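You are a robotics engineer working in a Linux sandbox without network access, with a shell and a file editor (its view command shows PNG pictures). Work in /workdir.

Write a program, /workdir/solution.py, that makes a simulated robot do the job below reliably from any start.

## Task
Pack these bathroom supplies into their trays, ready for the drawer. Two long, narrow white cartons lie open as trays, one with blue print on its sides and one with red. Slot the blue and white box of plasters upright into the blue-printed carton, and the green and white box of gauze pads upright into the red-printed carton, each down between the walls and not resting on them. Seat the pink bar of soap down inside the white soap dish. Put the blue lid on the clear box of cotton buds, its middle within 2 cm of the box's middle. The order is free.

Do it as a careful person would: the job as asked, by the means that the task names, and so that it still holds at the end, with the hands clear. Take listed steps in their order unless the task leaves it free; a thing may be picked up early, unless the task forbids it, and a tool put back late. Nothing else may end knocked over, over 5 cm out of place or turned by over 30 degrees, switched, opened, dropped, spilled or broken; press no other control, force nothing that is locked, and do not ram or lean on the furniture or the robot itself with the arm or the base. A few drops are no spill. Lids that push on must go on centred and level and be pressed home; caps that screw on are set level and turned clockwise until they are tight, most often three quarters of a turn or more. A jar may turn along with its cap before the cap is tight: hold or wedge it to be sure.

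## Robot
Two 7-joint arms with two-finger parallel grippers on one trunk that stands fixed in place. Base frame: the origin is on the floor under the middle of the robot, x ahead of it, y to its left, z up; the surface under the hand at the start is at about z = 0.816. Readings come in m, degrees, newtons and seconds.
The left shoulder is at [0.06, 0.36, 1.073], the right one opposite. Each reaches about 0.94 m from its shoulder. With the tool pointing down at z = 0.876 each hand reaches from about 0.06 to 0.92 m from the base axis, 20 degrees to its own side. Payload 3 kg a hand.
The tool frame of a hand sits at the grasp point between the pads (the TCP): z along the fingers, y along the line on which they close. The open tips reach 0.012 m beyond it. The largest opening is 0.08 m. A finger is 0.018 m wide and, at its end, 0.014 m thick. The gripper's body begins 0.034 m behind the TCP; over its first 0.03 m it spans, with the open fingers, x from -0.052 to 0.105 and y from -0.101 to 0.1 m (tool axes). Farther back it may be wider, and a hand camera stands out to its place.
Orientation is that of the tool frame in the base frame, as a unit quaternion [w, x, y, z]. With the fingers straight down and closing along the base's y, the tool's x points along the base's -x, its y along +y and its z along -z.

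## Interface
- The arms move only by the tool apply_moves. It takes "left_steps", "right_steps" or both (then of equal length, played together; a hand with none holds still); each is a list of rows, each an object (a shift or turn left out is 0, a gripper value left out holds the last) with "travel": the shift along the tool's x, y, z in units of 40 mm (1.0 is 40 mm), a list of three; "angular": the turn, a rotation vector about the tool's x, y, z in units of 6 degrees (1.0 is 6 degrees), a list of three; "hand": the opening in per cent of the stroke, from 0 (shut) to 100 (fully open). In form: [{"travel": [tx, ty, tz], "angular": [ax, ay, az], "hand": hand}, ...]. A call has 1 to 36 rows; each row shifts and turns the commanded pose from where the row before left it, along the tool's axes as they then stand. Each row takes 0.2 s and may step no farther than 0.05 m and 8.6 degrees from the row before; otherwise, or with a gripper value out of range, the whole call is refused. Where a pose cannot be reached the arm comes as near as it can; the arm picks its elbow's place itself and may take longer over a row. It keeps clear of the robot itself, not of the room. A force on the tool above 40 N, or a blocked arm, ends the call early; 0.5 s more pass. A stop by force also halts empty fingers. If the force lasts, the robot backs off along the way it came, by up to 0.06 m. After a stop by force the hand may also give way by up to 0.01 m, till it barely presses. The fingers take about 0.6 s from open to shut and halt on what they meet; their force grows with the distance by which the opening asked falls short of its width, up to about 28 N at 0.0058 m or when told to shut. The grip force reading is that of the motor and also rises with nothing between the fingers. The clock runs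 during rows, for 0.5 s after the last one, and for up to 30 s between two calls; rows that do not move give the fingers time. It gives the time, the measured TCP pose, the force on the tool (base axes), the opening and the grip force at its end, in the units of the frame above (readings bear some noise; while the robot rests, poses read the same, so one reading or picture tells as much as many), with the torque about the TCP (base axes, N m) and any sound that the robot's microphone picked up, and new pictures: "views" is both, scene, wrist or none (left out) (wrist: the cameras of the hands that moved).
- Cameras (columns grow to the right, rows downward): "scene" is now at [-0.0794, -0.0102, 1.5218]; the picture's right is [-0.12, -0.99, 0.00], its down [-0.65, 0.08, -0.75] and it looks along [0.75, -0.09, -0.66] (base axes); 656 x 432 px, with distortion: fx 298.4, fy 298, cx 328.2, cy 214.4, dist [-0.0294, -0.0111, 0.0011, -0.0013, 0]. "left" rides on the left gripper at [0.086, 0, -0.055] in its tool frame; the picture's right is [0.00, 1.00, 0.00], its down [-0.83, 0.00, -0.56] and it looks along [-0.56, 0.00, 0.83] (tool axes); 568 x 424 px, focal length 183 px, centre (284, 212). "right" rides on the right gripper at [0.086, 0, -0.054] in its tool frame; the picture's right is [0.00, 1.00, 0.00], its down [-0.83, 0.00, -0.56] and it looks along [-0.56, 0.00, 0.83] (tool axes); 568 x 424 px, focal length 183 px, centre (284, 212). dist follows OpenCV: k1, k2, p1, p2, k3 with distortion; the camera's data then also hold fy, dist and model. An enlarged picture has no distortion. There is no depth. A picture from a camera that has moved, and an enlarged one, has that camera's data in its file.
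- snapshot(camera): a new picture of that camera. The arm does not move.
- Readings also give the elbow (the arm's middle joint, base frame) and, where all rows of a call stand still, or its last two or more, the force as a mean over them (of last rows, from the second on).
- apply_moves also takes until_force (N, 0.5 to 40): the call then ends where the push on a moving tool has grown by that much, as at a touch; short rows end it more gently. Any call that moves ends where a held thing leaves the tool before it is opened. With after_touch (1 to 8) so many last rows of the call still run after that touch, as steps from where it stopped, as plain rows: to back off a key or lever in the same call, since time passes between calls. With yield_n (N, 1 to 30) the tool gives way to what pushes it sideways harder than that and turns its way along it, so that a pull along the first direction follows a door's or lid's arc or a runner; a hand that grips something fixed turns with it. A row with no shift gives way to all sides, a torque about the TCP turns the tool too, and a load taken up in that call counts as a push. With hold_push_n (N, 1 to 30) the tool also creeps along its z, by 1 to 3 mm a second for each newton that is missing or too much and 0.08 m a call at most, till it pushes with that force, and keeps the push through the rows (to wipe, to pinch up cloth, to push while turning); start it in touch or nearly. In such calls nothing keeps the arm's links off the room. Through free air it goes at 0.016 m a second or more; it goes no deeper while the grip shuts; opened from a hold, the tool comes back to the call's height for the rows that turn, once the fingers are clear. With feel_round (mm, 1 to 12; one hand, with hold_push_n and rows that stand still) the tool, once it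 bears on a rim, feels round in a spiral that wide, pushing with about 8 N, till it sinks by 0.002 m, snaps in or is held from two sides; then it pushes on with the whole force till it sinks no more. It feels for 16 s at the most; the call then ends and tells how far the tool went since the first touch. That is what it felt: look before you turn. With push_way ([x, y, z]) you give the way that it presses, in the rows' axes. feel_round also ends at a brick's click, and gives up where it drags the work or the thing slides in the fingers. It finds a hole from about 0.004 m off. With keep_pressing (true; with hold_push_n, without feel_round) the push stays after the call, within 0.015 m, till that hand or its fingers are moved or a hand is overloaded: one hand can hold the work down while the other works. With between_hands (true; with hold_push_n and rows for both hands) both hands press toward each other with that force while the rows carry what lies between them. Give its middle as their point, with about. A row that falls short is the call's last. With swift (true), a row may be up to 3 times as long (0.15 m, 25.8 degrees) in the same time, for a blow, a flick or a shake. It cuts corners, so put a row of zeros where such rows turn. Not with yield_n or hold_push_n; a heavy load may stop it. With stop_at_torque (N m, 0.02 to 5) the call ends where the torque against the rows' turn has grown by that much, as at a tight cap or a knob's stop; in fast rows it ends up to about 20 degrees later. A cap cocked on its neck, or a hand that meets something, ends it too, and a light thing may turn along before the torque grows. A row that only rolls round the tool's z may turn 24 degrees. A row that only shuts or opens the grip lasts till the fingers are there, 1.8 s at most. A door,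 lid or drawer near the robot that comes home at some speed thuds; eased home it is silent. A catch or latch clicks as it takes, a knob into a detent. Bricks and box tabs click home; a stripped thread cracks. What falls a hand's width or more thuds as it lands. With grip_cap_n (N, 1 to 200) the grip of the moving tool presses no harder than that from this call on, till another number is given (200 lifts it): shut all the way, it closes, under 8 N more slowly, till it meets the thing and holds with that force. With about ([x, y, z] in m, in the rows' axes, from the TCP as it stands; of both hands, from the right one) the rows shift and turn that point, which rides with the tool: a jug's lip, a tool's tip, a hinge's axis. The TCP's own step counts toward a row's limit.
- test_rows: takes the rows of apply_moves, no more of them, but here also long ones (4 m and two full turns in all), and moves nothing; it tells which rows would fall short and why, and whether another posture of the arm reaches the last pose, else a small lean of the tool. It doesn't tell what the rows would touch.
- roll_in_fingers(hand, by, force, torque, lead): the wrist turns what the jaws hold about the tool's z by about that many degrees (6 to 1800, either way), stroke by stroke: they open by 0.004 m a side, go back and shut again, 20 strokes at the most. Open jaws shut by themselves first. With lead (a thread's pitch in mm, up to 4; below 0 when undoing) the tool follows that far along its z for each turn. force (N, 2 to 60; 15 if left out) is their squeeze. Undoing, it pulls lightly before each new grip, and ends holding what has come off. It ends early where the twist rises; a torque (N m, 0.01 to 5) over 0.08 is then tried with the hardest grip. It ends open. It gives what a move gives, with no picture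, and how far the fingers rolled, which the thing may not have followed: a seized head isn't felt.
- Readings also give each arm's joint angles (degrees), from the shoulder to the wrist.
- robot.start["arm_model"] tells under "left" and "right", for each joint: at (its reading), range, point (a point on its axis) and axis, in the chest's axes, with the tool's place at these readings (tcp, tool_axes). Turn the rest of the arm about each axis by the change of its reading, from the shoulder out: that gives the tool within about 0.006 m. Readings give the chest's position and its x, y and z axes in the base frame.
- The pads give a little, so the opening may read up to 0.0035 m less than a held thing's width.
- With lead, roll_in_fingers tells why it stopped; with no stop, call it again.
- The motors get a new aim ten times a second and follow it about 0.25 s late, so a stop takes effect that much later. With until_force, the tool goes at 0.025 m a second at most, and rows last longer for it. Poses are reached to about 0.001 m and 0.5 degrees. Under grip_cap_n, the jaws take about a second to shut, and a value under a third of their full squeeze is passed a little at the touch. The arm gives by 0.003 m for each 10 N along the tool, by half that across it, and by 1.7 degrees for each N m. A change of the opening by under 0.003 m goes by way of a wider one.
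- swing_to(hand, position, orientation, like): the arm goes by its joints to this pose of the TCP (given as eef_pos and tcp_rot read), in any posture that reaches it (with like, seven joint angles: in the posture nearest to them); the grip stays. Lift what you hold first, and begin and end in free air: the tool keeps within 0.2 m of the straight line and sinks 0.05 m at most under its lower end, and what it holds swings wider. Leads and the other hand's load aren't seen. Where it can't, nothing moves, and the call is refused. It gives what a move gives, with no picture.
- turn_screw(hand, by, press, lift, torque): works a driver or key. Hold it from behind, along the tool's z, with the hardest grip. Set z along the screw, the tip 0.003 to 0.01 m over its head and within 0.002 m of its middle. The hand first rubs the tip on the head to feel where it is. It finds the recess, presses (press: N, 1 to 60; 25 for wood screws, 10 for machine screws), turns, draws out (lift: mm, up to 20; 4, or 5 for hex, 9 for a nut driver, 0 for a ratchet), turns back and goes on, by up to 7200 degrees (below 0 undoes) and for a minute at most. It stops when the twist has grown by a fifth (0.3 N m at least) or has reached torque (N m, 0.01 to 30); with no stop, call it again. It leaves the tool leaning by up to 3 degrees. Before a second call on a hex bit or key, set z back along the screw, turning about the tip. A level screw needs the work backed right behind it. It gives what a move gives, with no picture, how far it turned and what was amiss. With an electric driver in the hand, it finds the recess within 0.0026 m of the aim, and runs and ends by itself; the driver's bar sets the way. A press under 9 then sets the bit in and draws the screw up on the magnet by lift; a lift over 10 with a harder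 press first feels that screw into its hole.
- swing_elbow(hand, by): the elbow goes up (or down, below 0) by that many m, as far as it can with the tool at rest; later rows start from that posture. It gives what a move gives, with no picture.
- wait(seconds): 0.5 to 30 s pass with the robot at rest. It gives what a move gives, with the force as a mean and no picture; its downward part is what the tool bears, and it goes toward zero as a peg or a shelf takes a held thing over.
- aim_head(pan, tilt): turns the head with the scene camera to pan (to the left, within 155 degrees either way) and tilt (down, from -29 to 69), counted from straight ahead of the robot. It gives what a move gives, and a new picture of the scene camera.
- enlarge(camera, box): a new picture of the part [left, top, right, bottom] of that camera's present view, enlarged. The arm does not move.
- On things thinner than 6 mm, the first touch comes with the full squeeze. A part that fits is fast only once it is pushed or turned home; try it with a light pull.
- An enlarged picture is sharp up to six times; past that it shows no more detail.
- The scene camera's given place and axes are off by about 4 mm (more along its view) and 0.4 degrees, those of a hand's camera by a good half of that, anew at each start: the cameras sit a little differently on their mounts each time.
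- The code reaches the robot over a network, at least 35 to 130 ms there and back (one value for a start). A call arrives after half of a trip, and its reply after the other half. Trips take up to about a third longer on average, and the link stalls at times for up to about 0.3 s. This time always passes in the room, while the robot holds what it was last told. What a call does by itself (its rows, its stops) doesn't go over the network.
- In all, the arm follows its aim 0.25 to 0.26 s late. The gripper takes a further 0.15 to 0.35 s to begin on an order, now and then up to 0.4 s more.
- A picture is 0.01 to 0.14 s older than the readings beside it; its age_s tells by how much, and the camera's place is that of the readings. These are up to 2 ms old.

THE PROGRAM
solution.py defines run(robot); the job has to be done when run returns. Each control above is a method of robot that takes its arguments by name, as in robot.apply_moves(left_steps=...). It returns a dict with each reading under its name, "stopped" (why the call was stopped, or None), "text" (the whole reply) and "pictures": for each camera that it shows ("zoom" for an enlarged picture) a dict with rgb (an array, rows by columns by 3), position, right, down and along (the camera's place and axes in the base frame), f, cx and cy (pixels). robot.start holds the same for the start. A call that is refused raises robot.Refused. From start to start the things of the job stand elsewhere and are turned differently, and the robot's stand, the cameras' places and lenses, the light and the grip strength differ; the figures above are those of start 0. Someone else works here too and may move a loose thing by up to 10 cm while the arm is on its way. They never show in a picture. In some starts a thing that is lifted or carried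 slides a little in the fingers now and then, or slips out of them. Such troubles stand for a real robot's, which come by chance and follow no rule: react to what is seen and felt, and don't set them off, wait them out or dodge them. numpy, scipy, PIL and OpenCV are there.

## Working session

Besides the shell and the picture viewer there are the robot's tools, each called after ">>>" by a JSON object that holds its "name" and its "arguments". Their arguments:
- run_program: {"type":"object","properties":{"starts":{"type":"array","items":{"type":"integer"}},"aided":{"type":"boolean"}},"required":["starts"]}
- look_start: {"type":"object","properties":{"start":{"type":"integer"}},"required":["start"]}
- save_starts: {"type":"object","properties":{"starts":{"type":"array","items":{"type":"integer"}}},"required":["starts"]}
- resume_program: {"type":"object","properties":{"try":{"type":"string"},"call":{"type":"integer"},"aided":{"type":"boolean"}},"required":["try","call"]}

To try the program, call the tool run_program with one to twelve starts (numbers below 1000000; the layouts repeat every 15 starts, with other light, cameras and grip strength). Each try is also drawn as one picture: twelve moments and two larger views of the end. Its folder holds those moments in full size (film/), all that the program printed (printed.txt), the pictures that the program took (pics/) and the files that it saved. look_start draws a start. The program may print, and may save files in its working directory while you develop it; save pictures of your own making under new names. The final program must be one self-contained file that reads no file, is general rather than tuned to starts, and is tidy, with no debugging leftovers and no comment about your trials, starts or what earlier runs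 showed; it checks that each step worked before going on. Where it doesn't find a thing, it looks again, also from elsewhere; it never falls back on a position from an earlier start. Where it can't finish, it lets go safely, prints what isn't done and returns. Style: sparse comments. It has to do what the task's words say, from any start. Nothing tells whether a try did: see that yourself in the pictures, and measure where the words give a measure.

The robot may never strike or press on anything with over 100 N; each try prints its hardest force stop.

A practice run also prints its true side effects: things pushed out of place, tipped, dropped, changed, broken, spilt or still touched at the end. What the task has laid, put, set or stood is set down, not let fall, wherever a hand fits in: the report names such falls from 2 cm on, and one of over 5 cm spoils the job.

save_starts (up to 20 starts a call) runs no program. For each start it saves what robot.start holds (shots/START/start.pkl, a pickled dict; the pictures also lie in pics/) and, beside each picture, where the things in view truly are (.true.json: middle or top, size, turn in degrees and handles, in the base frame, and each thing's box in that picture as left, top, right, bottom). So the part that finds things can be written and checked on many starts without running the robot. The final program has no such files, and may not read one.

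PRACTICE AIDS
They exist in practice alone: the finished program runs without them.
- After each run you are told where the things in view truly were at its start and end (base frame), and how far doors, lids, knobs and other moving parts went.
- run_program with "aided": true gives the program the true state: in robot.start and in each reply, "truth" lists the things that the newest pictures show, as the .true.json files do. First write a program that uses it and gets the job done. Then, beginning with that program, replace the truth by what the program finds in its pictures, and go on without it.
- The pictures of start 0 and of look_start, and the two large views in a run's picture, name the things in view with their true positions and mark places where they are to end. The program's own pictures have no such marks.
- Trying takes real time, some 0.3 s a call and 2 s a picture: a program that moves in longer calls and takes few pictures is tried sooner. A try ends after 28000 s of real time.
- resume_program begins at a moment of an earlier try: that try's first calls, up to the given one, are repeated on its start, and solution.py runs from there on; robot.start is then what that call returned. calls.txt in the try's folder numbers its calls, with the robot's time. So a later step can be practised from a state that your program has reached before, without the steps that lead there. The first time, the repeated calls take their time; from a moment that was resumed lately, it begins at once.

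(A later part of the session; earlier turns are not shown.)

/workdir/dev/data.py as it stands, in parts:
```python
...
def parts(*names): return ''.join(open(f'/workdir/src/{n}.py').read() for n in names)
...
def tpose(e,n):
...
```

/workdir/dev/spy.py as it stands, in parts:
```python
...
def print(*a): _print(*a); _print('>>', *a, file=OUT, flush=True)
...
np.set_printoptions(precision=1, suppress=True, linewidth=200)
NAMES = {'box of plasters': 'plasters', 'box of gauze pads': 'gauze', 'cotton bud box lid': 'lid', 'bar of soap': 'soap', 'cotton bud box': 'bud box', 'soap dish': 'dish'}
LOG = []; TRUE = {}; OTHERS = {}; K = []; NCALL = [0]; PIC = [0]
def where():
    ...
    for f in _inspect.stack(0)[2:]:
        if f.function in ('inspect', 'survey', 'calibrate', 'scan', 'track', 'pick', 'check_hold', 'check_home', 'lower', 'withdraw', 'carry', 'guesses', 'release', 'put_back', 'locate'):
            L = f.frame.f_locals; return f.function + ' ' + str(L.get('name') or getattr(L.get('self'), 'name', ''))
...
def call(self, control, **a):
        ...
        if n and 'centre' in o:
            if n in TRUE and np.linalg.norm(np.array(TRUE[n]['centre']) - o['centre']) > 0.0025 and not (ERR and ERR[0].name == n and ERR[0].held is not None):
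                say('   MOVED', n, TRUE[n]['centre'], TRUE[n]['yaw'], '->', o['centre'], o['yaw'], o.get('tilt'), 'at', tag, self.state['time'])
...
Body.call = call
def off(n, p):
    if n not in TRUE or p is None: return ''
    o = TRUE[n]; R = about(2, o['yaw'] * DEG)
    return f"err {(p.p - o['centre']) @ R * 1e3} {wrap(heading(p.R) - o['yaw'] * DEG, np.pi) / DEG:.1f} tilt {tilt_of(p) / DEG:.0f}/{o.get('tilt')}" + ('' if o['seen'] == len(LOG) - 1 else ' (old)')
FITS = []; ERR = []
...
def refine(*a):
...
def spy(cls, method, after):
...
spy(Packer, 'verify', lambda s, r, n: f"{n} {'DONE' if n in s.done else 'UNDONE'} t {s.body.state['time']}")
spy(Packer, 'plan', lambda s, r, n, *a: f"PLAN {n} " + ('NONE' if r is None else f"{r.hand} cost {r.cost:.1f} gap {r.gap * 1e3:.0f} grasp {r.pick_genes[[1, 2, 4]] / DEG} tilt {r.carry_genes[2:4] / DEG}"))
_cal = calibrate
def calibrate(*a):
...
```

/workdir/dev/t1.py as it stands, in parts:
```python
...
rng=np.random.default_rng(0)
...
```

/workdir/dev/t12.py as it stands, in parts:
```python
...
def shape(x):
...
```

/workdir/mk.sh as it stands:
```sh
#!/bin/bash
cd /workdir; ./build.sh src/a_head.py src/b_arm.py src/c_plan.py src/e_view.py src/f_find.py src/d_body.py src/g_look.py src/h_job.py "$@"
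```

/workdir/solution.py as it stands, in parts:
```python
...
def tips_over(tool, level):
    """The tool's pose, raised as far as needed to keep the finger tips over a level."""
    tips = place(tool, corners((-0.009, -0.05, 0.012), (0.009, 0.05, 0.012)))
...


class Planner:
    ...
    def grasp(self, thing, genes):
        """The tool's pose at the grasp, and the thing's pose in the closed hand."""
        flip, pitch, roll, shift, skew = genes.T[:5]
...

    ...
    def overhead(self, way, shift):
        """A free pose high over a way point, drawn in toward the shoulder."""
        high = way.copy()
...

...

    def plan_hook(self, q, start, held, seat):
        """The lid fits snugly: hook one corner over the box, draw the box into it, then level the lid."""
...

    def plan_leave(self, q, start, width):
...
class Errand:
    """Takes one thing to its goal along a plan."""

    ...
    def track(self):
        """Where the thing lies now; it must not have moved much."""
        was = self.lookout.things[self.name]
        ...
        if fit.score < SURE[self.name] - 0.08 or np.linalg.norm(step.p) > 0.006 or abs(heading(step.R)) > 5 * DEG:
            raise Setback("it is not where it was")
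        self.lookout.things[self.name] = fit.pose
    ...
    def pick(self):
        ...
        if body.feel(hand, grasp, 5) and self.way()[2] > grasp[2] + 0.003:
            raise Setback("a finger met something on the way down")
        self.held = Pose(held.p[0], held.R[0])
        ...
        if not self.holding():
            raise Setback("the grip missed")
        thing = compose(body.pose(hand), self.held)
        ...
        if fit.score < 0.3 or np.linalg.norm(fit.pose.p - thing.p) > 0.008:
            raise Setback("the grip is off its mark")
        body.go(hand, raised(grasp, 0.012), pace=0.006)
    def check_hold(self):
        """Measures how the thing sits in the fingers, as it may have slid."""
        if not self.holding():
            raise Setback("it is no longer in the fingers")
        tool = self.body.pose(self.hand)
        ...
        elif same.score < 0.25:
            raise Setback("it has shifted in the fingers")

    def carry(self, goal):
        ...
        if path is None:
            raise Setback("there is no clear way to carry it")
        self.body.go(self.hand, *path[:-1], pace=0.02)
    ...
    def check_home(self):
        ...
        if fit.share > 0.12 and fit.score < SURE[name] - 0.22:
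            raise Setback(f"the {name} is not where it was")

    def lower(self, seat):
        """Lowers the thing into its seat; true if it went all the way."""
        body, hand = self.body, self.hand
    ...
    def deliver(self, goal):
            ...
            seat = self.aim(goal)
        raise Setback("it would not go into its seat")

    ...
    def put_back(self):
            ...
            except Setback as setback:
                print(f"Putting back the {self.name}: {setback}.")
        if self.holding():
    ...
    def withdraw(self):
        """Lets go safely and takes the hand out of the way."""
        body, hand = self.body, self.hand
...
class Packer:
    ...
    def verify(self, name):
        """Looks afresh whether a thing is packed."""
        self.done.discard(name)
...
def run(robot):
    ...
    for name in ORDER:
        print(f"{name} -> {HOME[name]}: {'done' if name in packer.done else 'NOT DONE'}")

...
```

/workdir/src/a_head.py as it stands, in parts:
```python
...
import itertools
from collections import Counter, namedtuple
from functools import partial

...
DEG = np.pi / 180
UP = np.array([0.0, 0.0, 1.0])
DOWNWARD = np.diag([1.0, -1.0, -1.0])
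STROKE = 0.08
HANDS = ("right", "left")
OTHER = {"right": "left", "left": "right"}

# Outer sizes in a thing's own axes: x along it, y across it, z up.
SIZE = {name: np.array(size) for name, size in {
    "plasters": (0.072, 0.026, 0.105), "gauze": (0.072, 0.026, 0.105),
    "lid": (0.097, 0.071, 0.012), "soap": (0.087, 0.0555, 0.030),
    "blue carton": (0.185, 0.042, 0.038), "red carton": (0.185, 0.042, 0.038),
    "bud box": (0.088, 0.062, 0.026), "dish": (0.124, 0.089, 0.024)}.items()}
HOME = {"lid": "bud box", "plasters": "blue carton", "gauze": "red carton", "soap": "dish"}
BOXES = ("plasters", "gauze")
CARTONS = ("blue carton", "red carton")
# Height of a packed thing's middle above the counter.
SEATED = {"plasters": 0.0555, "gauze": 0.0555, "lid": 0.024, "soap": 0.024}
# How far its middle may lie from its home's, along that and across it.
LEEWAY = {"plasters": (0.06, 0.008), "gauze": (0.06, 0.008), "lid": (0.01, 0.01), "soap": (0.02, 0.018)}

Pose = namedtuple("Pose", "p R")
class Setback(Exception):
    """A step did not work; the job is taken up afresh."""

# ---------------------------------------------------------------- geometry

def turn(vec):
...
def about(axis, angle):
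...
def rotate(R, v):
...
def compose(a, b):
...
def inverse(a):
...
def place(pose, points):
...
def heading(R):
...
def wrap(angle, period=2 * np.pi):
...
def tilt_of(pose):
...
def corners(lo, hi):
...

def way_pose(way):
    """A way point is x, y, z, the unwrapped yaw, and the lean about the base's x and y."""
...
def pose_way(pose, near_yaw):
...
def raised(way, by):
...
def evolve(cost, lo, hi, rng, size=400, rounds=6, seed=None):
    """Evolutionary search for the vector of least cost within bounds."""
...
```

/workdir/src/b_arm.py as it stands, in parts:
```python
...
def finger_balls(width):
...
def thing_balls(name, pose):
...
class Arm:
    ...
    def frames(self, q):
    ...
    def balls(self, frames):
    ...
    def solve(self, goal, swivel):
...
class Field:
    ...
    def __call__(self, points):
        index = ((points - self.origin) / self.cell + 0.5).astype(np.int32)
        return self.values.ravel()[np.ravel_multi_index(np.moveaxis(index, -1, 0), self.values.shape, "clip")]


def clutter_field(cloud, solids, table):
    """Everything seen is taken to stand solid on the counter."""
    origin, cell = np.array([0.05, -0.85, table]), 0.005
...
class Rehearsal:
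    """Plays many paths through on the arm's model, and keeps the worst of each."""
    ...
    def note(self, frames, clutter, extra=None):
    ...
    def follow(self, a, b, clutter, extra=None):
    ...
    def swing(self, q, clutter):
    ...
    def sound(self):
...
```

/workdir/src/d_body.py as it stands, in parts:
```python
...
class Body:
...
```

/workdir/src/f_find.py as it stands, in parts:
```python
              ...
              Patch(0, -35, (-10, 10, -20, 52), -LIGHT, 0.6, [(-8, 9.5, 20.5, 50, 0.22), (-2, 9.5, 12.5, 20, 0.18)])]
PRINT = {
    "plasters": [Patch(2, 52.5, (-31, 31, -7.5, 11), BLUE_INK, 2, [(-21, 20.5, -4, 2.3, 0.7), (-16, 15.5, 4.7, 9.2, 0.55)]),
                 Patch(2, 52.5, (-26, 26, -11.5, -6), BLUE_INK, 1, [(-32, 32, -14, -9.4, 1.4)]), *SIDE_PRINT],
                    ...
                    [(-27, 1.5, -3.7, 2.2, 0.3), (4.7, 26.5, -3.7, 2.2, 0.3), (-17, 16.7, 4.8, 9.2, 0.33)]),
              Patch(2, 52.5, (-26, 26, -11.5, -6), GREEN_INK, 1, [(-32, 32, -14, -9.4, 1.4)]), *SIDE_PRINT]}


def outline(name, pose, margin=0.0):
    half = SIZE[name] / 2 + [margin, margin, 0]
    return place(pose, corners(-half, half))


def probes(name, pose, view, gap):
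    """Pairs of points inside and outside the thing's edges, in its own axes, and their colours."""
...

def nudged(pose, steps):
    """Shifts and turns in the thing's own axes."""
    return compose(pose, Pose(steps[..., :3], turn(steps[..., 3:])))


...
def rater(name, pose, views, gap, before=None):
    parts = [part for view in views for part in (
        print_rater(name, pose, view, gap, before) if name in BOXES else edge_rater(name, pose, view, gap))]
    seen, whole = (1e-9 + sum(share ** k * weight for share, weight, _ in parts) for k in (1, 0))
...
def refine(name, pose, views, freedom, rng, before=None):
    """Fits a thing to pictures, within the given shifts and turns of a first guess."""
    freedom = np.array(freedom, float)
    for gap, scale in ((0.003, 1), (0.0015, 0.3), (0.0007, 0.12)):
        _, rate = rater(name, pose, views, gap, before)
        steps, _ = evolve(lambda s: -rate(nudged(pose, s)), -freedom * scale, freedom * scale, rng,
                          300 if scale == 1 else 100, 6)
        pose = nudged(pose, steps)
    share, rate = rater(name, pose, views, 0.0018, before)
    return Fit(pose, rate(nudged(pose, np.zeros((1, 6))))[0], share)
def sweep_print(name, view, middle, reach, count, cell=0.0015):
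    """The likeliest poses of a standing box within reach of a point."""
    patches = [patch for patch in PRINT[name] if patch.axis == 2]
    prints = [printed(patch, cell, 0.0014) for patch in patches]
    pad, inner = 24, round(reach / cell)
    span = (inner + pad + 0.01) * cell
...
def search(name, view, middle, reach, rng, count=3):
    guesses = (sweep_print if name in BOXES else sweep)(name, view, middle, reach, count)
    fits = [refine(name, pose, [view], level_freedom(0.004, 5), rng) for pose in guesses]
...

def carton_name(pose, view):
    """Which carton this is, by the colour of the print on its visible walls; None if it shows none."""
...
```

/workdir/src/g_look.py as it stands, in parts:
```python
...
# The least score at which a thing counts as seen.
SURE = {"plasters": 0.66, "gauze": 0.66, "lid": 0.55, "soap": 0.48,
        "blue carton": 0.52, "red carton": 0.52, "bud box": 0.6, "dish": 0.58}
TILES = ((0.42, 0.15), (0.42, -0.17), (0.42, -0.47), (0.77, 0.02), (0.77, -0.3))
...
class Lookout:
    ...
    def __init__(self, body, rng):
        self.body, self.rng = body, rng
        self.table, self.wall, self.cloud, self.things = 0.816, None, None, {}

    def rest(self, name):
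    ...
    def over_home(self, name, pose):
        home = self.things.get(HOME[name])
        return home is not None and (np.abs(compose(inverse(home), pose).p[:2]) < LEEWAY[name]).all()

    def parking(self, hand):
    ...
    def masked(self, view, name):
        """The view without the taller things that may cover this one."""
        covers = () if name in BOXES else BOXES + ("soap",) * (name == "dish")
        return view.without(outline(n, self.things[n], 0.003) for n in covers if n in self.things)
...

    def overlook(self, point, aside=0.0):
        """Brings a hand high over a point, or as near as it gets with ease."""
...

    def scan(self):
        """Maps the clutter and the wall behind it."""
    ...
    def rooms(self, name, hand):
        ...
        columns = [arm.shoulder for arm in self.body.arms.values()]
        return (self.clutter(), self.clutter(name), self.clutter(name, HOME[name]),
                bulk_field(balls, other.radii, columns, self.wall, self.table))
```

View /workdir/view/a.png

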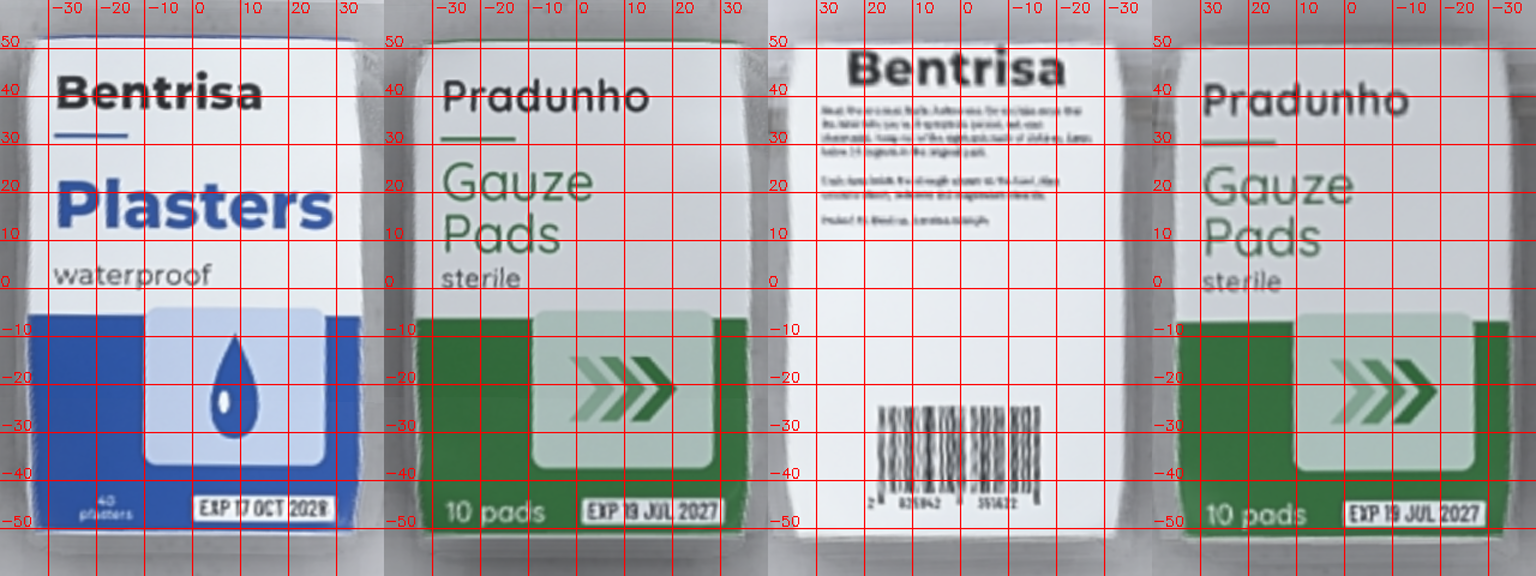

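```bash
cd /workdir && cp -r src src_v2 && python3 - <<'EOF'
def sub(f,a,b):
    s=open(f).read(); assert s.count(a)==1,(f,a,s.count(a)); open(f,'w').write(s.replace(a,b))
f='src/a_head.py'
sub(f,'''# Outer sizes in a thing's own axes: x along it, y across it, z up.
''','''BOXES = ("plasters", "gauze")
CARTONS = ("blue carton", "red carton")
HOME = {"lid": "bud box", "plasters": "blue carton", "gauze": "red carton", "soap": "dish"}
# A toppled box counts as a flat thing of its own, whose x points to the box's top.
TOPPLED = {"face-up plasters": "plasters", "face-down plasters": "plasters", "toppled gauze": "gauze"}
# Outer sizes in a thing's own axes: x along it, y across it, z up.
''')
sub(f,'''(0.124, 0.089, 0.024)}.items()}
HOME = {"lid": "bud box", "plasters": "blue carton", "gauze": "red carton", "soap": "dish"}
BOXES = ("plasters", "gauze")
CARTONS = ("blue carton", "red carton")
''','''(0.124, 0.089, 0.024),
    **dict.fromkeys(TOPPLED, (0.105, 0.071, 0.026))}.items()}
''')
sub(f,'''# ---------------------------------------------------------------- geometry
''','''def forms(name):
    return [name] + [form for form, box in TOPPLED.items() if box == name]


# ---------------------------------------------------------------- geometry
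''')
sub(f,'''def way_pose(way):''','''def outline(name, pose, margin=0.0):
    half = SIZE[name] / 2 + [margin, margin, 0]
    return place(pose, corners(-half, half))


def way_pose(way):''')
f='src/f_find.py'
sub(f,'''def outline(name, pose, margin=0.0):
    half = SIZE[name] / 2 + [margin, margin, 0]
    return place(pose, corners(-half, half))


''','''def centre_of_looks(name):
    return SIZE[name] / 2 * UP * (name in PRINT)


''')
sub(f,'''PRINT = {
''','''FACE = (-49, 49, -32, 32)
BAND = [(-54, -6, -37, 37, 1.4), (-37.3, -6, -28, 9.7, -1.2), (-48.7, -43.5, -30, -0.5, -1)]
PRINT = {
''')
sub(f,'''GREEN_INK, 1, [(-32, 32, -14, -9.4, 1.4)]), *SIDE_PRINT]}''','''GREEN_INK, 1, [(-32, 32, -14, -9.4, 1.4)]), *SIDE_PRINT],
    "face-up plasters": [Patch(2, 13, FACE, BLUE_INK, 1, [*BAND, (12.5, 21, -29, 29, 0.8), (-31, -16, -13.5, -4, 1)])],
    "toppled gauze": [Patch(2, 13, FACE, GREEN_INK, 1, [*BAND, (7.5, 25, 0, 28, 0.2), (-27, -14.5, -19, -4, 0.6)])],
    "face-down plasters": [Patch(2, 13, FACE, -LIGHT, 1, [(42, 48.5, -22, 24, 0.7), (27.5, 38, -25, 29, 0.25),
                                                         (18.5, 23.5, -20, 29, 0.2), (-43, -24.5, -16.5, 17, 0.6)])]}''')
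sub(f,'''def nudged(pose, steps):
    """Shifts and turns in the thing's own axes."""
    return compose(pose, Pose(steps[..., :3], turn(steps[..., 3:])))
''','''def nudged(pose, steps, pivot=np.zeros(3)):
    """Shifts and turns in the thing's own axes."""
    R = turn(steps[..., 3:])
    return compose(pose, Pose(steps[..., :3] + pivot - rotate(R, pivot), R))
''')
sub(f,"if name in BOXES else edge_rater","if name in PRINT else edge_rater")
sub(f,'''    freedom = np.array(freedom, float)
    for gap, scale in ((0.003, 1), (0.0015, 0.3), (0.0007, 0.12)):
        _, rate = rater(name, pose, views, gap, before)
        steps, _ = evolve(lambda s: -rate(nudged(pose, s)), -freedom * scale, freedom * scale, rng,
                          300 if scale == 1 else 100, 6)
        pose = nudged(pose, steps)
''','''    freedom, pivot = np.array(freedom, float), centre_of_looks(name)
    for gap, scale in ((0.003, 1), (0.0015, 0.3), (0.0007, 0.12)):
        _, rate = rater(name, pose, views, gap, before)
        steps, _ = evolve(lambda s: -rate(nudged(pose, s, pivot)), -freedom * scale, freedom * scale, rng,
                          max(np.count_nonzero(freedom), 1) * (100 if scale == 1 else 35), 6)
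        pose = nudged(pose, steps, pivot)
''')
sub(f,'''    """The likeliest poses of a standing box within reach of a point."""''','''    """The likeliest level poses of a box within reach of a point, by the print on top."""''')
sub(f,"pad, inner = 24, round(reach / cell)","pad, inner = round(SIZE[name][0] / 2 / cell), round(reach / cell)")
sub(f,"(sweep_print if name in BOXES else sweep)","(sweep_print if name in PRINT else sweep)")
sub(f,'''def carton_name(pose, view):''','''def fit_freely(name, poses, views, rng):
    """Fits a thing that may lie on something else, from where each of two views shows it as if level."""
    pivot = centre_of_looks(name)
    rays = [pose.p + pivot - view.pose.p for pose, view in zip(poses, views)]
    along = np.linalg.lstsq(np.c_[rays[0], -rays[1]], views[1].pose.p - views[0].pose.p, rcond=None)[0]
    fits = [refine(name, poses[0], views, (0.006, 0.006, 0.012, 10 * DEG, 10 * DEG, 3 * DEG), rng)]
    for pose in (Pose(poses[0].p + (np.clip(along[0], 0.8, 1) - 1) * rays[0], guess.R) for guess in poses):
        for wide in (1, 0.4):
            fits.append(refine(name, pose, views, wide * np.array([0.01, 0.01, 0.015, 40 * DEG, 40 * DEG, 15 * DEG]), rng))
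            pose = fits[-1].pose
    return max(fits, key=lambda fit: fit.score)


def carton_name(pose, view):''')
EOF
cat > src/c_plan.py <<'EOF'
# ---------------------------------------------------------------- planning

# How a thing is handled: the opening on the way in; the grasp's height over its middle; the heights of the
# two looks over the grasp, and of the hover over the seat; the squeeze; the bounds of the hand's pitch, roll,
# shift and skew at the grasp; the bounds of the thing's tilt and slide in its seat; how far it may be moved
# before it is lifted high; and the grasp's own pitch and shift.
Style = namedtuple("Style", "opening height hover low drop squeeze pitch roll shift skew tilt slide creep lean offset",
                   defaults=(0,) * 8)
STYLE = {
    "lid": Style(0.08, 0.0078, 0.06, 0.028, 0.035, 22, 20 * DEG),
    "soap": Style(0.078, 0.006, 0.06, 0.038, 0.055, 22, 45 * DEG, 10 * DEG, 0.012, 22 * DEG, 24 * DEG),
    **dict.fromkeys(BOXES, Style(0.056, 0.0315, 0.065, 0.045, 0.053, 15, 20 * DEG, slide=0.03, creep=0.1)),
    **dict.fromkeys(TOPPLED, Style(0.08, 0.005, 0.06, 0.035, 0.025, 15, 25 * DEG, lean=45 * DEG, offset=0.03))}
HIGH = 0.3
# Steps of hooking the lid on: its low corner's place beyond and above its seat, and the share of the tilt.
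HOOK = ((0.005, 0.016, 1), (0.005, 0.0035, 1), (-0.004, 0.0035, 1), (-0.0027, 0.0035, 1), (-0.0027, 0.0035, 0))


def tips_over(tool, level):
    """The tool's pose, raised as far as needed to keep the finger tips over a level."""
    tips = place(tool, corners((-0.009, -0.05, 0.012), (0.009, 0.05, 0.012)))
    return Pose(tool.p + np.multiply.outer(np.maximum(level - tips[..., 2].min(-1), 0), UP), tool.R)


class Planner:
    """Chooses grasp, posture and path for taking one thing to its goal with one arm."""

    def __init__(self, arm, name, thing, goal, rooms, table, rng):
        self.arm, self.hand, self.table, self.rng = arm, arm.hand, table, rng
        self.name, self.thing, self.goal = name, thing, goal
        self.clutter, self.at_thing, self.at_home, self.bulk = rooms
        self.style = s = STYLE[name]
        self.floor = table + 0.001 + SIZE["dish"][2] * (name == "soap")
        self.creep = s.creep * (self.at_thing.clearance(thing_balls(name, thing)) > 0.003)
        self.pick_bounds = np.array([1, s.pitch, s.roll, s.shift, s.skew, 1.1, 0.1, 0.1])
        self.carry_bounds = np.array([2.49, s.slide, s.tilt, s.tilt / 2, 1, 0.12, 0.12, 1, 0.5, 0.3, 0.3,
                                      self.creep, self.creep, self.creep > 0])
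        self.leave_bounds = np.array([0.12, 0.12, 1, 0.5, 0.3, 0.3, 0.1, 0.1])

    def divert(self, spot):
        """Makes a spot on the counter the goal."""
        self.goal, self.floor, self.at_home = spot, self.table + 0.001, self.at_thing
        self.carry_bounds[1:4] = self.carry_genes[1:4] = 0

    def rehearsal(self, q, count):
        return Rehearsal(self.arm, np.tile(q, (count, 1)), self.table, self.bulk)

    def grasp(self, thing, genes):
        """The tool's pose at the grasp, and the thing's pose in the closed hand."""
        flip, pitch, roll, shift, skew = genes.T[:5]
        s = self.style
        square = thing.R @ about(2, np.pi * ((flip > 0) | (s.lean > 0))) @ DOWNWARD @ about(1, pitch + s.lean)
        R = about(2, skew) @ square @ about(0, roll)
        p = thing.p + np.multiply.outer(shift + s.offset, thing.R[:, 0]) + s.height * thing.R[:, 2]
        tool = tips_over(Pose(p, R), self.table + 0.0018)
        return tool, compose(inverse(Pose(tool.p, square)), thing)

    def seat(self, held, genes, near_yaw):
        """The way point at which the held thing is at its goal; a toppled box is stood up, facing any way."""
        turns, slide, roll, pitch = genes.T[:4]
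        stance = about(1, -np.pi / 2 * (self.name in TOPPLED))
        hand_yaw = pose_way(Pose(held.p, stance @ np.swapaxes(held.R, -1, -2)), 0).T[3]
        aligned = wrap(heading(self.goal.R) + hand_yaw - near_yaw, np.pi) + np.pi * np.round(turns)
        yaw = near_yaw + (turns if self.name in TOPPLED else aligned)
        R = about(2, yaw - hand_yaw) @ about(0, roll) @ about(1, pitch)
        # Let go at a tilt, the soap slides off the lower finger, so it is aimed short.
        p = self.goal.p + np.multiply.outer(slide, self.goal.R[:, 0]) - 0.025 * roll[:, None] * R[..., 1] * [1, 1, 0]
        p[..., 2] += 0.03 * np.hypot(roll, pitch)
        return pose_way(tips_over(compose(Pose(p, R @ stance), inverse(held)), self.floor), yaw)

    def overhead(self, way, shift):
        """A free pose high over a way point, drawn in toward the shoulder."""
        high = way.copy()
        reach = way[:, :2] - self.arm.shoulder[:2]
        far = np.linalg.norm(reach, axis=1, keepdims=True)
        high[:, :2] = self.arm.shoulder[:2] + reach * np.clip(far, 0.36, 0.56) / far + shift
        high[:, 2] = self.table + HIGH
        high[:, 4:] *= 0.5
        return high

    def pick(self, q, genes):
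        tool, held = self.grasp(self.thing, genes)
        grasp = pose_way(tool, 0)
        hover = raised(grasp, self.style.hover)
        entry = self.overhead(hover, genes[:, 6:8])
        over = raised(hover + 0.35 * (entry - hover) * [1, 1, 0, 0, 1, 1], 0.6 * (entry - hover)[:, 2])
        run, fingers = self.rehearsal(q, len(genes)), finger_balls(self.style.opening)
        start = run.q
        run.q, run.miss = self.arm.solve(tool, genes[:, 5])
        q_grasp = run.q
        run.note(self.arm.frames(run.q), self.at_thing, fingers)
        run.follow(grasp, hover, self.at_thing, fingers)
        run.follow(hover, over, self.at_thing, fingers)
        run.follow(over, entry, self.clutter, fingers)
        q_entry = run.q
        run.swing(start, self.clutter)
        run.q = q_grasp
        pitch, roll, shift, skew, swivel = genes.T[1:6]
        run.toll += ((pitch / self.style.pitch) ** 2 * (1 if self.name == "soap" else 4) + (roll / (6 * DEG)) ** 2
                     + (shift / 0.015) ** 2 + (skew / (12 * DEG)) ** 2 + 0.5 * swivel ** 2)
        return run, held, q_entry, [entry, over, hover, grasp]

    def carry(self, run, start, held, genes):
        seat = self.seat(held, genes, start[..., 3])
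        hover = raised(seat, self.style.drop)
        start = start + 0 * seat
        low = start.copy()
        low[:, :2] += genes[:, 11:13]
        low[:, 3] += np.maximum(genes[:, 13], 0) * (seat - start)[:, 3]
        lift = raised(low, np.maximum(hover[:, 2] - low[:, 2], 0) + 0.2 * np.maximum(genes[:, 4], 0))
        via = (lift + hover) / 2
        via[:, :2] += genes[:, 5:7]
        via[:, 2] = lift[:, 2] + 0.1 * np.maximum(genes[:, 7], 0)
        via[:, 3] += genes[:, 8] * (hover - lift)[:, 3]
        via[:, 4:] += genes[:, 9:11]
        over = raised(hover, np.maximum(lift[:, 2] - hover[:, 2] - 0.02, 0))
        fingers = finger_balls(SIZE[self.name][1])
        load = thing_balls(self.name, held)
        load = np.concatenate([load, np.broadcast_to(fingers, load.shape[:-2] + fingers.shape)], -2)
        if self.creep:
            run.follow(start, low, self.at_thing, load)
            # Near the counter's front a box could topple over the edge, so there it is kept low.
            run.toll += 20 * np.maximum(self.goal.p[0] - 0.04 - np.c_[low[:, 0], via[:, 0]], 0).sum(1)
        run.follow(low, lift, self.at_thing)
        for a, b in ((lift, via), (via, over), (over, hover)):
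            run.follow(a, b, self.at_thing, load)
        run.follow(hover, seat, self.at_home, load if self.at_home is self.at_thing else fingers)
        slide, roll, pitch = genes.T[1:4]
        run.toll += ((slide / 0.04) ** 2 + (roll ** 2 + 2 * pitch ** 2) / (12 * DEG) ** 2
                     + 8 * (via[:, 2] - hover[:, 2]))
        return [low, lift, via, over, hover, seat]

    def plan_job(self, q, effort, failures):
        """`failures` counts earlier tries with the hand either way round."""
        split = len(self.pick_bounds)

        def play(genes):
            run, held, q_entry, path = self.pick(q, genes[:, :split])
            self.carry(run, path[-1], held, genes[:, split:])
            run.toll += np.where(genes[:, 0] > 0, failures[True], failures[False]) ** 2
            return run, q_entry, path

        bounds = np.r_[self.pick_bounds, self.carry_bounds]
        genes, cost = evolve(lambda g: play(g)[0].cost(), -bounds, bounds, self.rng, 150 * effort, 3 + 2 * effort)
        run, q_entry, path = play(genes[None])
        self.pick_genes, self.carry_genes = genes[:split], genes[split:]
        self.q_entry, self.approach = q_entry[0], [w[0] for w in path]
        self.cost, self.gap = cost if run.sound() else np.inf, run.gap[0]
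        return self

    def plan_carry(self, q, start, held):
        def play(genes):
            run = self.rehearsal(q, len(genes))
            return run, self.carry(run, start, held, genes)

        for size in (250, 800):
            self.carry_genes, _ = evolve(lambda g: play(g)[0].cost(), -self.carry_bounds, self.carry_bounds,
                                         self.rng, size, 6, self.carry_genes)
            run, path = play(self.carry_genes[None])
            if run.sound():
                return [w[0] for w in path]
        raise Setback("there is no clear way to carry it")

EOF
python3 - <<'EOF'
s=open('/workdir/src_v2/c_plan.py').read()
open('/workdir/src/c_plan.py','a').write(s[s.index('    def plan_hook'):])
def sub(f,a,b):
    s=open(f).read(); assert s.count(a)==1,(f,a,s.count(a)); open(f,'w').write(s.replace(a,b))
f='/workdir/src/b_arm.py'
sub(f,'''self.values.shape, "clip")]
''','''self.values.shape, "clip")]

    def clearance(self, balls):
        return (self(balls[..., :3]) - balls[..., 3]).min(-1)
''')
f='/workdir/src/g_look.py'
sub(f,'''SURE = {"plasters": 0.66, "gauze": 0.66, "lid": 0.55, "soap": 0.48,
        "blue carton": 0.52, "red carton": 0.52, "bud box": 0.6, "dish": 0.58}''','''SURE = {**dict.fromkeys(PRINT, 0.66), **dict.fromkeys(CARTONS, 0.52),
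        "lid": 0.55, "soap": 0.48, "bud box": 0.6, "dish": 0.58}''')
sub(f,'''        self.table, self.wall, self.cloud, self.things = 0.816, None, None, {}
''','''        self.table, self.wall, self.cloud = 0.816, None, None
        self.things, self.first_seen = {}, {}
''')
sub(f,'''        home = self.things.get(HOME[name])
        return home is not None and (np.abs(compose(inverse(home), pose).p[:2]) < LEEWAY[name]).all()
''','''        home = self.things.get(HOME.get(name))
        return home is not None and (np.abs(compose(inverse(home), pose).p[:2]) < LEEWAY[name]).all()

    def settled(self, name, pose):
        """The pose made level, at the height at which the thing would rest there."""
        height = self.table + SEATED[name] if self.over_home(name, pose) else self.rest(name)
        return Pose(np.r_[pose.p[:2], height], about(2, heading(pose.R)))

    def form(self, name):
        return next((form for form in forms(name) if form in self.things), None)
''')
sub(f,"covers = () if name in BOXES else","covers = () if name in PRINT else")
s=open(f).read()
a,b=s.index("    def overlook("),s.index("    def scan(")
s=s[:a]+'''    def overlook(self, point, shift=(0, 0)):
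        """Brings a hand high over a point, or as near as it gets with ease."""
        hand = "left" if point[1] > 0.04 and point[0] < 0.6 or point[1] > 0.15 else "right"
        arm = self.body.arms[hand]
        reach = point[:2] + [0.02 + shift[0], shift[1] * arm.side] - arm.shoulder[:2]
        far = np.linalg.norm(reach)
        x, y = arm.shoulder[:2] + reach * np.clip(far, 0.34, 0.64) / far
        self.park(OTHER[hand])
        self.body.go(hand, np.array([min(x, 0.66), y, self.table + HIGH, np.pi, 0, 0]))
        return hand

    def sightings(self, name, views, reach, leniency=0.15):
        """The likeliest forms and poses of a thing within reach of the views' middles."""
        found = []
        for form, view in itertools.product(forms(name), views):
            view = self.masked(view, form)
            middle = view.hit(np.array(view.seen.shape[::-1]) / 2, self.rest(form))
            found += [(fit.score * min(fit.share / 0.6, 1), form, fit.pose)
                      for fit in search(form, view, middle, reach, self.rng)
                      if fit.share > 0.4 and fit.score > SURE[form] - leniency
                      and (form not in CARTONS or carton_name(fit.pose, view) == form)]
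        return [item[1:] for item in sorted(found, key=lambda item: -item[0])[:3]]

    def look_round(self, name, point, leniency):
        point = np.r_[point[:2], self.table]
        return self.sightings(name, [self.look(self.overlook(point), square(point, 0.17))], 0.18, leniency)

    def guesses(self, name, tiles):
        """Where it was and round there, then what the head's camera shows, then what the hands' show all over."""
        form, near = self.form(name), (0.45, 0)
        if form:
            last = self.things.pop(form)
            near = last.p[:2]
            yield form, last
            yield from self.look_round(name, near, 0.35)
        yield from self.sightings(name, tiles or self.survey(), 0.22)
        spots = np.array(list(itertools.product((0.4, 0.72), (0.3, 0, -0.3, -0.6))))
        for spot in spots[np.linalg.norm(spots - near, axis=1).argsort()]:
            yield from self.look_round(name, spot, 0.2)

    def inspect(self, name, guess, shift):
        """The thing's exact pose, if it is near the guess."""
        guess = self.settled(name, guess)
        points = outline(name, guess, 0.04)
        views = [self.masked(self.look(self.overlook(guess.p, shift), points), name)]
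        fit = search(name, views[0], guess.p, 0.035, self.rng)[0]
        if name in STYLE and fit.score > SURE[name] - 0.35:
            views.append(self.masked(self.look(self.overlook(guess.p, shift + [0, 0.11]), points), name))
            free = fit_freely(name, [fit.pose, search(name, views[1], fit.pose.p, 0.025, self.rng)[0].pose], views, self.rng)
            fit = refine(name, self.settled(name, fit.pose), views, level_freedom(0.006, 3), self.rng)
            cradled = name == "soap" and self.over_home(name, fit.pose) and fit.score > SURE[name]
            if free.score > fit.score + 0.08 and not cradled:
                fit = free
        return fit.pose if fit.score > SURE[name] and fit.share > 0.35 else None

    def find(self, name, tiles=None):
        for count, (form, guess) in enumerate(self.guesses(name, tiles)):
            pose = self.inspect(form, guess, self.rng.uniform(-0.03, 0.03, 2) * (count > 0))
            if pose is not None:
                self.things[form] = pose
                self.first_seen.setdefault(name, pose)
                return True
        return False

    def free_spot(self, name):
        """A clear place on the counter to stand a thing, near where it first stood."""
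        first = self.first_seen[TOPPLED.get(name, name)]
        standing = TOPPLED.get(name, name)
        shifts = grid((0, -0.1), (0.061, 0.101), 0, 0.01).reshape(-1, 3)
        spots = Pose(np.r_[first.p[:2], self.rest(standing)] + shifts, about(2, heading(first.R)))
        room = self.clutter(name).clearance(thing_balls(standing, spots))
        wanted = 0.06 if name in TOPPLED else 0.025
        return Pose(spots.p[np.argmin(np.linalg.norm(shifts, axis=1) - 8 * np.minimum(room, wanted))], spots.R)

'''+s[b:]
s=s.replace('''        return (self.clutter(), self.clutter(name), self.clutter(name, HOME[name]),
''','''        at_thing = self.clutter(name)
        return (self.clutter(), at_thing, self.clutter(name, HOME[name]) if name in HOME else at_thing,
''')
open(f,'w').write(s)
EOF
cat > src/h_job.py <<'EOF'
# ---------------------------------------------------------------- the job

ORDER = ("soap", "lid", "gauze", "plasters")
ATTEMPTS = 7
# Shifts along and across a seat, for one try after another at lowering a thing into it.
RETRIES = ((0, 0), (0.002, 0.002), (-0.002, -0.002), (0, 0.004), (0, -0.004))


class Errand:
    """Takes one thing to its goal along a plan."""

    def __init__(self, lookout, plan):
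        self.lookout, self.body, self.rng, self.plan = lookout, lookout.body, lookout.rng, plan
        self.name, self.hand, self.style = plan.name, plan.hand, plan.style
        self.held = self.grip_view = None

    def way(self):
        return self.body.way(self.hand)

    def load(self):
        return compose(self.body.pose(self.hand), self.held)

    def holding(self):
        return self.held is not None and abs(self.body.width(self.hand) - SIZE[self.name][1]) < 0.006

    def sight(self, pose, margin):
        view = self.lookout.look(self.hand, outline(self.name, pose, margin), fingers=self.name not in BOXES)
        return self.lookout.masked(view, self.name)

    def track(self):
        """Where the thing lies now; it must not have moved much."""
        things = self.lookout.things
        was = things[self.name]
        askew = tilt_of(was) > DEG
        freedom = np.add(level_freedom(0.008, 7), askew * np.array([0, 0, 0.003, 4 * DEG, 4 * DEG, 0]))
        fit = refine(self.name, was, [self.sight(was, 0.02)], freedom, self.rng)
        step = compose(inverse(self.plan.thing), fit.pose)
        if fit.score < SURE[self.name] - 0.22 or np.linalg.norm(step.p[:2]) > 0.007 or abs(heading(step.R)) > 6 * DEG:
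            raise Setback("it is not where it was")
        if fit.score > SURE[self.name] - 0.1:
            things[self.name] = fit.pose
        return things[self.name]

    def pick(self):
        body, hand, plan = self.body, self.hand, self.plan
        entry, *path, grasp = plan.approach
        self.lookout.park(OTHER[hand])
        body.grip(hand, self.style.opening)
        body.swing(hand, entry, plan.q_entry)
        for pace in (0.035, 0.012):
            body.go(hand, *path, pace=pace)
            tool, held = plan.grasp(self.track(), plan.pick_genes[None])
            grasp = pose_way(tool, grasp[3])[0]
            path = [raised(grasp, self.style.low)]
        if body.feel(hand, grasp, 5) and self.way()[2] > grasp[2] + 0.004:
            raise Setback("a finger met something on the way down")
        self.held = Pose(held.p[0], held.R[0])
        body.grip(hand, 0, self.style.squeeze)
        if not self.holding():
            raise Setback("the grip missed")
        thing = self.load()
        self.grip_view = self.sight(thing, 0.015), thing
        fit = refine(self.name, thing, self.grip_view[:1], (0.03, 0.001, 0, 0, 0, 0), self.rng)
        if fit.score > SURE[self.name] - 0.1 and np.linalg.norm(fit.pose.p - thing.p) > 0.01:
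            raise Setback("the grip is off its mark")
        body.go(hand, raised(grasp, 0.012), pace=0.006)

    def check_hold(self):
        """Measures how the thing sits in the fingers, as it may have slid."""
        if not self.holding():
            raise Setback("it is no longer in the fingers")
        thing = self.load()
        views = [self.sight(thing, 0.02)]
        same, slid = (refine(self.name, thing, views, freedom, self.rng, self.grip_view) for freedom in
                      (np.zeros(6), (0.016, 0.0003, 0.02, 0.3 * DEG, 25 * DEG, 0.3 * DEG)))
        shift = np.linalg.norm(outline(self.name, slid.pose) - outline(self.name, thing), axis=1).max()
        if slid.score > max(same.score + 0.05, 0.4) and shift > 0.002:
            self.held = compose(inverse(self.body.pose(self.hand)), slid.pose)
        elif max(same.score, slid.score) < 0.25:
            raise Setback("it has shifted in the fingers")

    def carry(self, watch=True):
        """Lifts the thing and brings it over its goal."""
        for part in (slice(2), slice(-1)):
            if watch:
                self.check_hold()
            path = self.plan.plan_carry(self.body.joints(self.hand), self.way(), self.held)
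            self.body.go(self.hand, *path[part], pace=0.02)
            self.plan.carry_genes[-3:] = 0

    def aim(self):
        """The way point at which the thing, as it is now held, is at its goal."""
        self.check_hold()
        genes = np.r_[0, self.plan.carry_genes[1:]]
        return self.plan.seat(self.held, genes[None], self.way()[3])[0]

    def check_home(self):
        name = HOME[self.name]
        home = self.lookout.things[name]
        view = self.lookout.look(self.hand, outline(name, home, 0.025)).without([outline(self.name, self.load(), 0.003)])
        fit = refine(name, home, [view], level_freedom(0.003, 2), self.rng)
        if fit.share > 0.12 and fit.score < SURE[name] - 0.2:
            raise Setback(f"the {name} is not where it was")

    def lower(self, seat):
        """Lowers the thing into its seat; true if it went all the way."""
        body, hand = self.body, self.hand
        if self.name == "lid":
            near, *hook = self.plan.plan_hook(body.joints(hand), body.way(hand, seat[3]), self.held, seat)
            body.go(hand, near, pace=0.005)
            met = body.press(hand, hook, 14, 0.002) or body.feel(hand, raised(hook[-1], -0.01), 5, 0.002)
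            return met and self.way()[2] < seat[2] + 0.004
        body.go(hand, raised(seat, self.style.drop - 0.012), pace=0.005)
        met = body.feel(hand, raised(seat, -0.008 * (self.name in BOXES)), 3.5, 0.003)
        return (met or self.name == "soap") and self.way()[2] < seat[2] + 0.012

    def deliver(self):
        self.carry()
        if self.name in TOPPLED:
            self.body.go(self.hand, raised(self.aim(), self.style.drop), pace=0.01)
            return self.set_down()
        for shift in RETRIES[:2 if self.name == "lid" else None]:
            seat = self.aim()
            self.check_home()
            if self.lower(seat + np.r_[self.plan.goal.R[:, :2] @ shift, 0, 0, 0]):
                return self.release()
            self.body.go(self.hand, raised(self.way(), 0.012), raised(seat, self.style.drop), pace=0.006)
        raise Setback("it would not go into its seat")

    def release(self):
        self.lookout.things[self.name] = self.load()
        self.held = None
        self.body.grip(self.hand, self.body.width(self.hand) + (0.01 if self.name == "soap" else 0.025))

    def set_down(self):
        """Lowers the thing till something bears it, and lets go."""
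        fall = outline(self.name, self.load())[:, 2].min() - self.lookout.table
        self.body.feel(self.hand, raised(self.way(), -fall - 0.008), 3.5)
        self.release()

    def put_back(self):
        if np.linalg.norm((self.load().p - self.plan.thing.p)[:2]) > 0.015:
            self.plan.divert(self.lookout.free_spot(self.name))
            with noted(f"Putting back the {self.name}"):
                self.carry(watch=False)
        if self.holding():
            self.set_down()

    def withdraw(self):
        """Lets go safely and takes the hand out of the way."""
        body, hand = self.body, self.hand
        if self.holding():
            with noted(f"Setting down the {self.name}"):
                self.put_back()
        if self.held is not None:
            self.release()
        if self.way()[2] < self.lookout.table + HIGH - 0.03:
            body.play({hand: [raised(self.way(), 0.055)]}, 0.01)
            self.plan.clutter = self.lookout.clutter()
            body.play({hand: self.plan.plan_leave(body.joints(hand), self.way(), body.width(hand))})
        body.grip(hand, STROKE)
        self.lookout.park(hand)


class Packer:
    """Works through the job, and takes up afresh whatever it doesn't see done."""

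    def __init__(self, robot):
        self.body, self.rng = Body(robot), np.random.default_rng(0)
        self.lookout = Lookout(self.body, self.rng)
        self.things, self.done, self.unchecked = self.lookout.things, set(), set()
        self.attempts, self.grasps = Counter(), defaultdict(Counter)

    def prepare(self):
        self.lookout.calibrate()
        tiles = self.lookout.survey()
        for name in (*BOXES, *CARTONS, "bud box", "lid", "soap", "dish"):
            self.lookout.find(name, tiles)
        self.lookout.scan()

    def goal(self, name):
        if name in TOPPLED:
            return self.lookout.free_spot(name)
        home = self.things[HOME[name]]
        return Pose(np.r_[home.p[:2], self.lookout.table + SEATED[name]], home.R)

    def plan(self, name):
        lookout, form = self.lookout, self.lookout.form(name)
        thing, goal, plans = self.things[form], self.goal(form), []
        effort = min((3 if form in BOXES + ("lid",) else 4) + self.attempts[name], 6)
        for hand, arm in self.body.arms.items():
            if all(np.linalg.norm((pose.p - arm.shoulder)[:2]) < 0.9 for pose in (thing, goal)):
                planner = Planner(arm, form, thing, goal, lookout.rooms(form, hand), lookout.table, self.rng)
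                plans.append(planner.plan_job(lookout.parking(hand)[1], effort, self.grasps[form, hand]))
        return min((plan for plan in plans if np.isfinite(plan.cost)), key=lambda plan: plan.cost, default=None)

    def choose(self, names):
        """The plan for the first thing with room to spare, or else for the one with the most."""
        plans = []
        for name in names:
            if all(self.lookout.form(n) or self.lookout.find(n) for n in (name, HOME[name])):
                plans += filter(None, [self.plan(name)])
            else:
                self.attempts[name] += 3
            if plans and plans[-1].gap > 0.006:
                break
        return max(plans, key=lambda plan: plan.gap, default=None)

    def verify(self, name):
        """Looks afresh whether a thing is packed."""
        lookout, home = self.lookout, HOME[name]
        self.done.discard(name)
        if not lookout.find(name) or name not in self.things:
            return
        thing = self.things[name]
        seated = abs(thing.p[2] - lookout.table - SEATED[name]) < 0.004 and tilt_of(thing) < 8 * DEG
        if name == "lid" and seated and lookout.over_home(name, thing):
            self.things[home] = lookout.settled(home, thing)
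        elif not lookout.find(home):
            return
        if seated and lookout.over_home(name, thing):
            self.done.add(name)

    def pack(self, plan):
        name, errand = TOPPLED.get(plan.name, plan.name), Errand(self.lookout, plan)
        self.attempts[name] += 1
        self.grasps[plan.name, plan.hand][bool(plan.pick_genes[0] > 0)] += 1
        self.unchecked = set(self.done)
        try:
            with noted(f"The {plan.name}"):
                errand.pick()
                errand.deliver()
        finally:
            errand.withdraw()
        self.verify(name)

    def step(self):
        """Packs one thing or checks one again; false when nothing is left to do."""
        names = [name for name in ORDER if name not in self.done and self.attempts[name] < ATTEMPTS]
        plan = self.choose(names)
        if plan:
            self.pack(plan)
        elif names:
            self.attempts.update(2 * names)
        elif self.unchecked:
            self.verify(self.unchecked.pop())
        else:
            return False
        return True

    def work(self):
        for _ in range(len(ORDER) * (ATTEMPTS + 3)):
            with noted("Looking or moving"):
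                if not self.step():
                    return


def run(robot):
    packer = Packer(robot)
    for _ in range(3):
        with noted("Getting ready"):
            packer.prepare()
            packer.work()
            break
    with noted("Parking"):
        packer.lookout.park(*HANDS)
    for name in ORDER:
        print(f"{name} -> {HOME[name]}: {'done' if name in packer.done else 'NOT DONE'}")
EOF
python3 - <<'EOF'
def sub(f,a,b):
    s=open(f).read(); assert s.count(a)==1,(f,a,s.count(a)); open(f,'w').write(s.replace(a,b))
f='/workdir/src/a_head.py'
sub(f,"from collections import Counter, namedtuple\n","from collections import Counter, defaultdict, namedtuple\nfrom contextlib import contextmanager\n")
sub(f,'''def forms(name):''','''@contextmanager
def noted(what):
    try:
        yield
    except Setback as setback:
        print(f"{what}: {setback}.")


def forms(name):''')
f='/workdir/dev/spy.py'
sub(f,"def off(n, p):\n    if n not in TRUE","""def off(n, p):
    if n in TOPPLED and p is not None and TOPPLED[n] in TRUE:
        o = TRUE[TOPPLED[n]]; return f"err {(p.p - o['centre']) @ p.R * 1e3} {wrap(heading(p.R @ about(2, np.pi / 2)) - o['yaw'] * DEG, np.pi) / DEG:.1f} tilt {np.arccos(p.R[2, 0]) / DEG:.0f}/{o.get('tilt')}"
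    if n not in TRUE""")
sub(f,"ERR[0].name == n and","TOPPLED.get(ERR[0].name, ERR[0].name) == n and")
sub(f,"f\"PLAN {n} \" + (","f\"PLAN {r.name if r else n} \" + (")
sub(f,"tilt {r.carry_genes[2:4] / DEG}","tilt {r.carry_genes[2:4] / DEG} creep {r.carry_genes[11:13] * 1e3}")
sub(f,"'guesses',","'look_round', 'guesses',")
EOF
./mk.sh dev/spy.py; cat > dev/t18.py <<'EOF'
# replay two-view inspections offline
exec(open('/workdir/dev/t1.py').read().split("if __name__")[0]); exec(parts('g_look'))
R={}
for r in sorted(glob.glob('runs/'+sys.argv[1]+'_*')):
    L=load(r[5:])
    for i,(a,b) in enumerate(zip(L,L[1:])):
        k,_,n=a['tag'].partition(' ')
        if k!='inspect' or b['tag']!=a['tag'] or n not in STYLE or n not in a['true'] or a['true'][n]['centre'][2]<0.8: continue
        if len(sys.argv)>2 and n not in sys.argv[2]: continue
        lo=Lookout(None,rng); lo.things={m:Pose(*p) for m,p in a['things'].items()}; t=tpose(a,n)
        if np.linalg.norm((t.p-tool(a).p)[:2])>0.3 or abs(tool(a).p[1]-t.p[1])>0.06: continue
        V=[lo.masked(View(e['pic'],e['fix']).without([place(tool(e),h) for h in hand_hulls(0.08)]),n) for e in (a,b)]
        g=lo.settled(n,t); t0=time.time(); f=search(n,V[0],g.p,0.035,rng)[0]
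        free=fit_freely(n,[f.pose,search(n,V[1],f.pose.p,0.025,rng)[0].pose],V,rng)
        lev=refine(n,lo.settled(n,f.pose),V,level_freedom(0.006,3),rng)
        R.setdefault((n,bool(lo.over_home(n,t))),[]).append([lev.score,free.score-lev.score,np.linalg.norm((lev.pose.p-t.p)[:2])*1e3,(free.pose.p-t.p)[2]*1e3,tilt_of(free.pose)/DEG,time.time()-t0])
for k,a in sorted(R.items()): print(k,len(a),'level, free-level, err, dz, tilt, t: min',np.min(a,0),'max',np.max(a,0))
EOF
python3 dev/t18.py 020
```

```text
1591 solution.py
('gauze', False) 13 level, free-level, err, dz, tilt, t: min [ 0.77  0.    0.07 -1.6   0.37  3.7 ] max [ 0.87  0.01  1.44  8.08 30.46  4.75]
('gauze', True) 14 level, free-level, err, dz, tilt, t: min [ 0.8   0.    0.87 -0.97  0.81  3.87] max [ 0.85  0.01  1.54  9.09 34.61  5.63]
('lid', False) 10 level, free-level, err, dz, tilt, t: min [ 0.77  0.01  0.47 -2.62  0.75  0.78] max [0.81 0.02 1.43 0.5  3.66 0.84]
('lid', True) 16 level, free-level, err, dz, tilt, t: min [ 0.81  0.    0.64 -2.5   0.69  0.77] max [ 0.82  0.01  1.73 -0.26  2.97  0.95]
('plasters', False) 8 level, free-level, err, dz, tilt, t: min [0.84 0.   0.25 0.17 2.29 3.64] max [0.87 0.01 1.88 1.65 4.79 4.7 ]
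('plasters', True) 8 level, free-level, err, dz, tilt, t: min [ 0.84 -0.01  0.71  0.13  1.61  3.92] max [0.87 0.02 2.16 2.74 8.75 4.92]
('soap', False) 6 level, free-level, err, dz, tilt, t: min [ 0.7  -0.    0.19 -0.93  2.97  0.8 ] max [0.74 0.03 1.77 0.62 7.85 0.85]
('soap', True) 11 level, free-level, err, dz, tilt, t: min [ 0.69  0.    0.47 -1.01  1.85  0.8 ] max [0.74 0.04 2.01 2.03 7.39 0.95]
```

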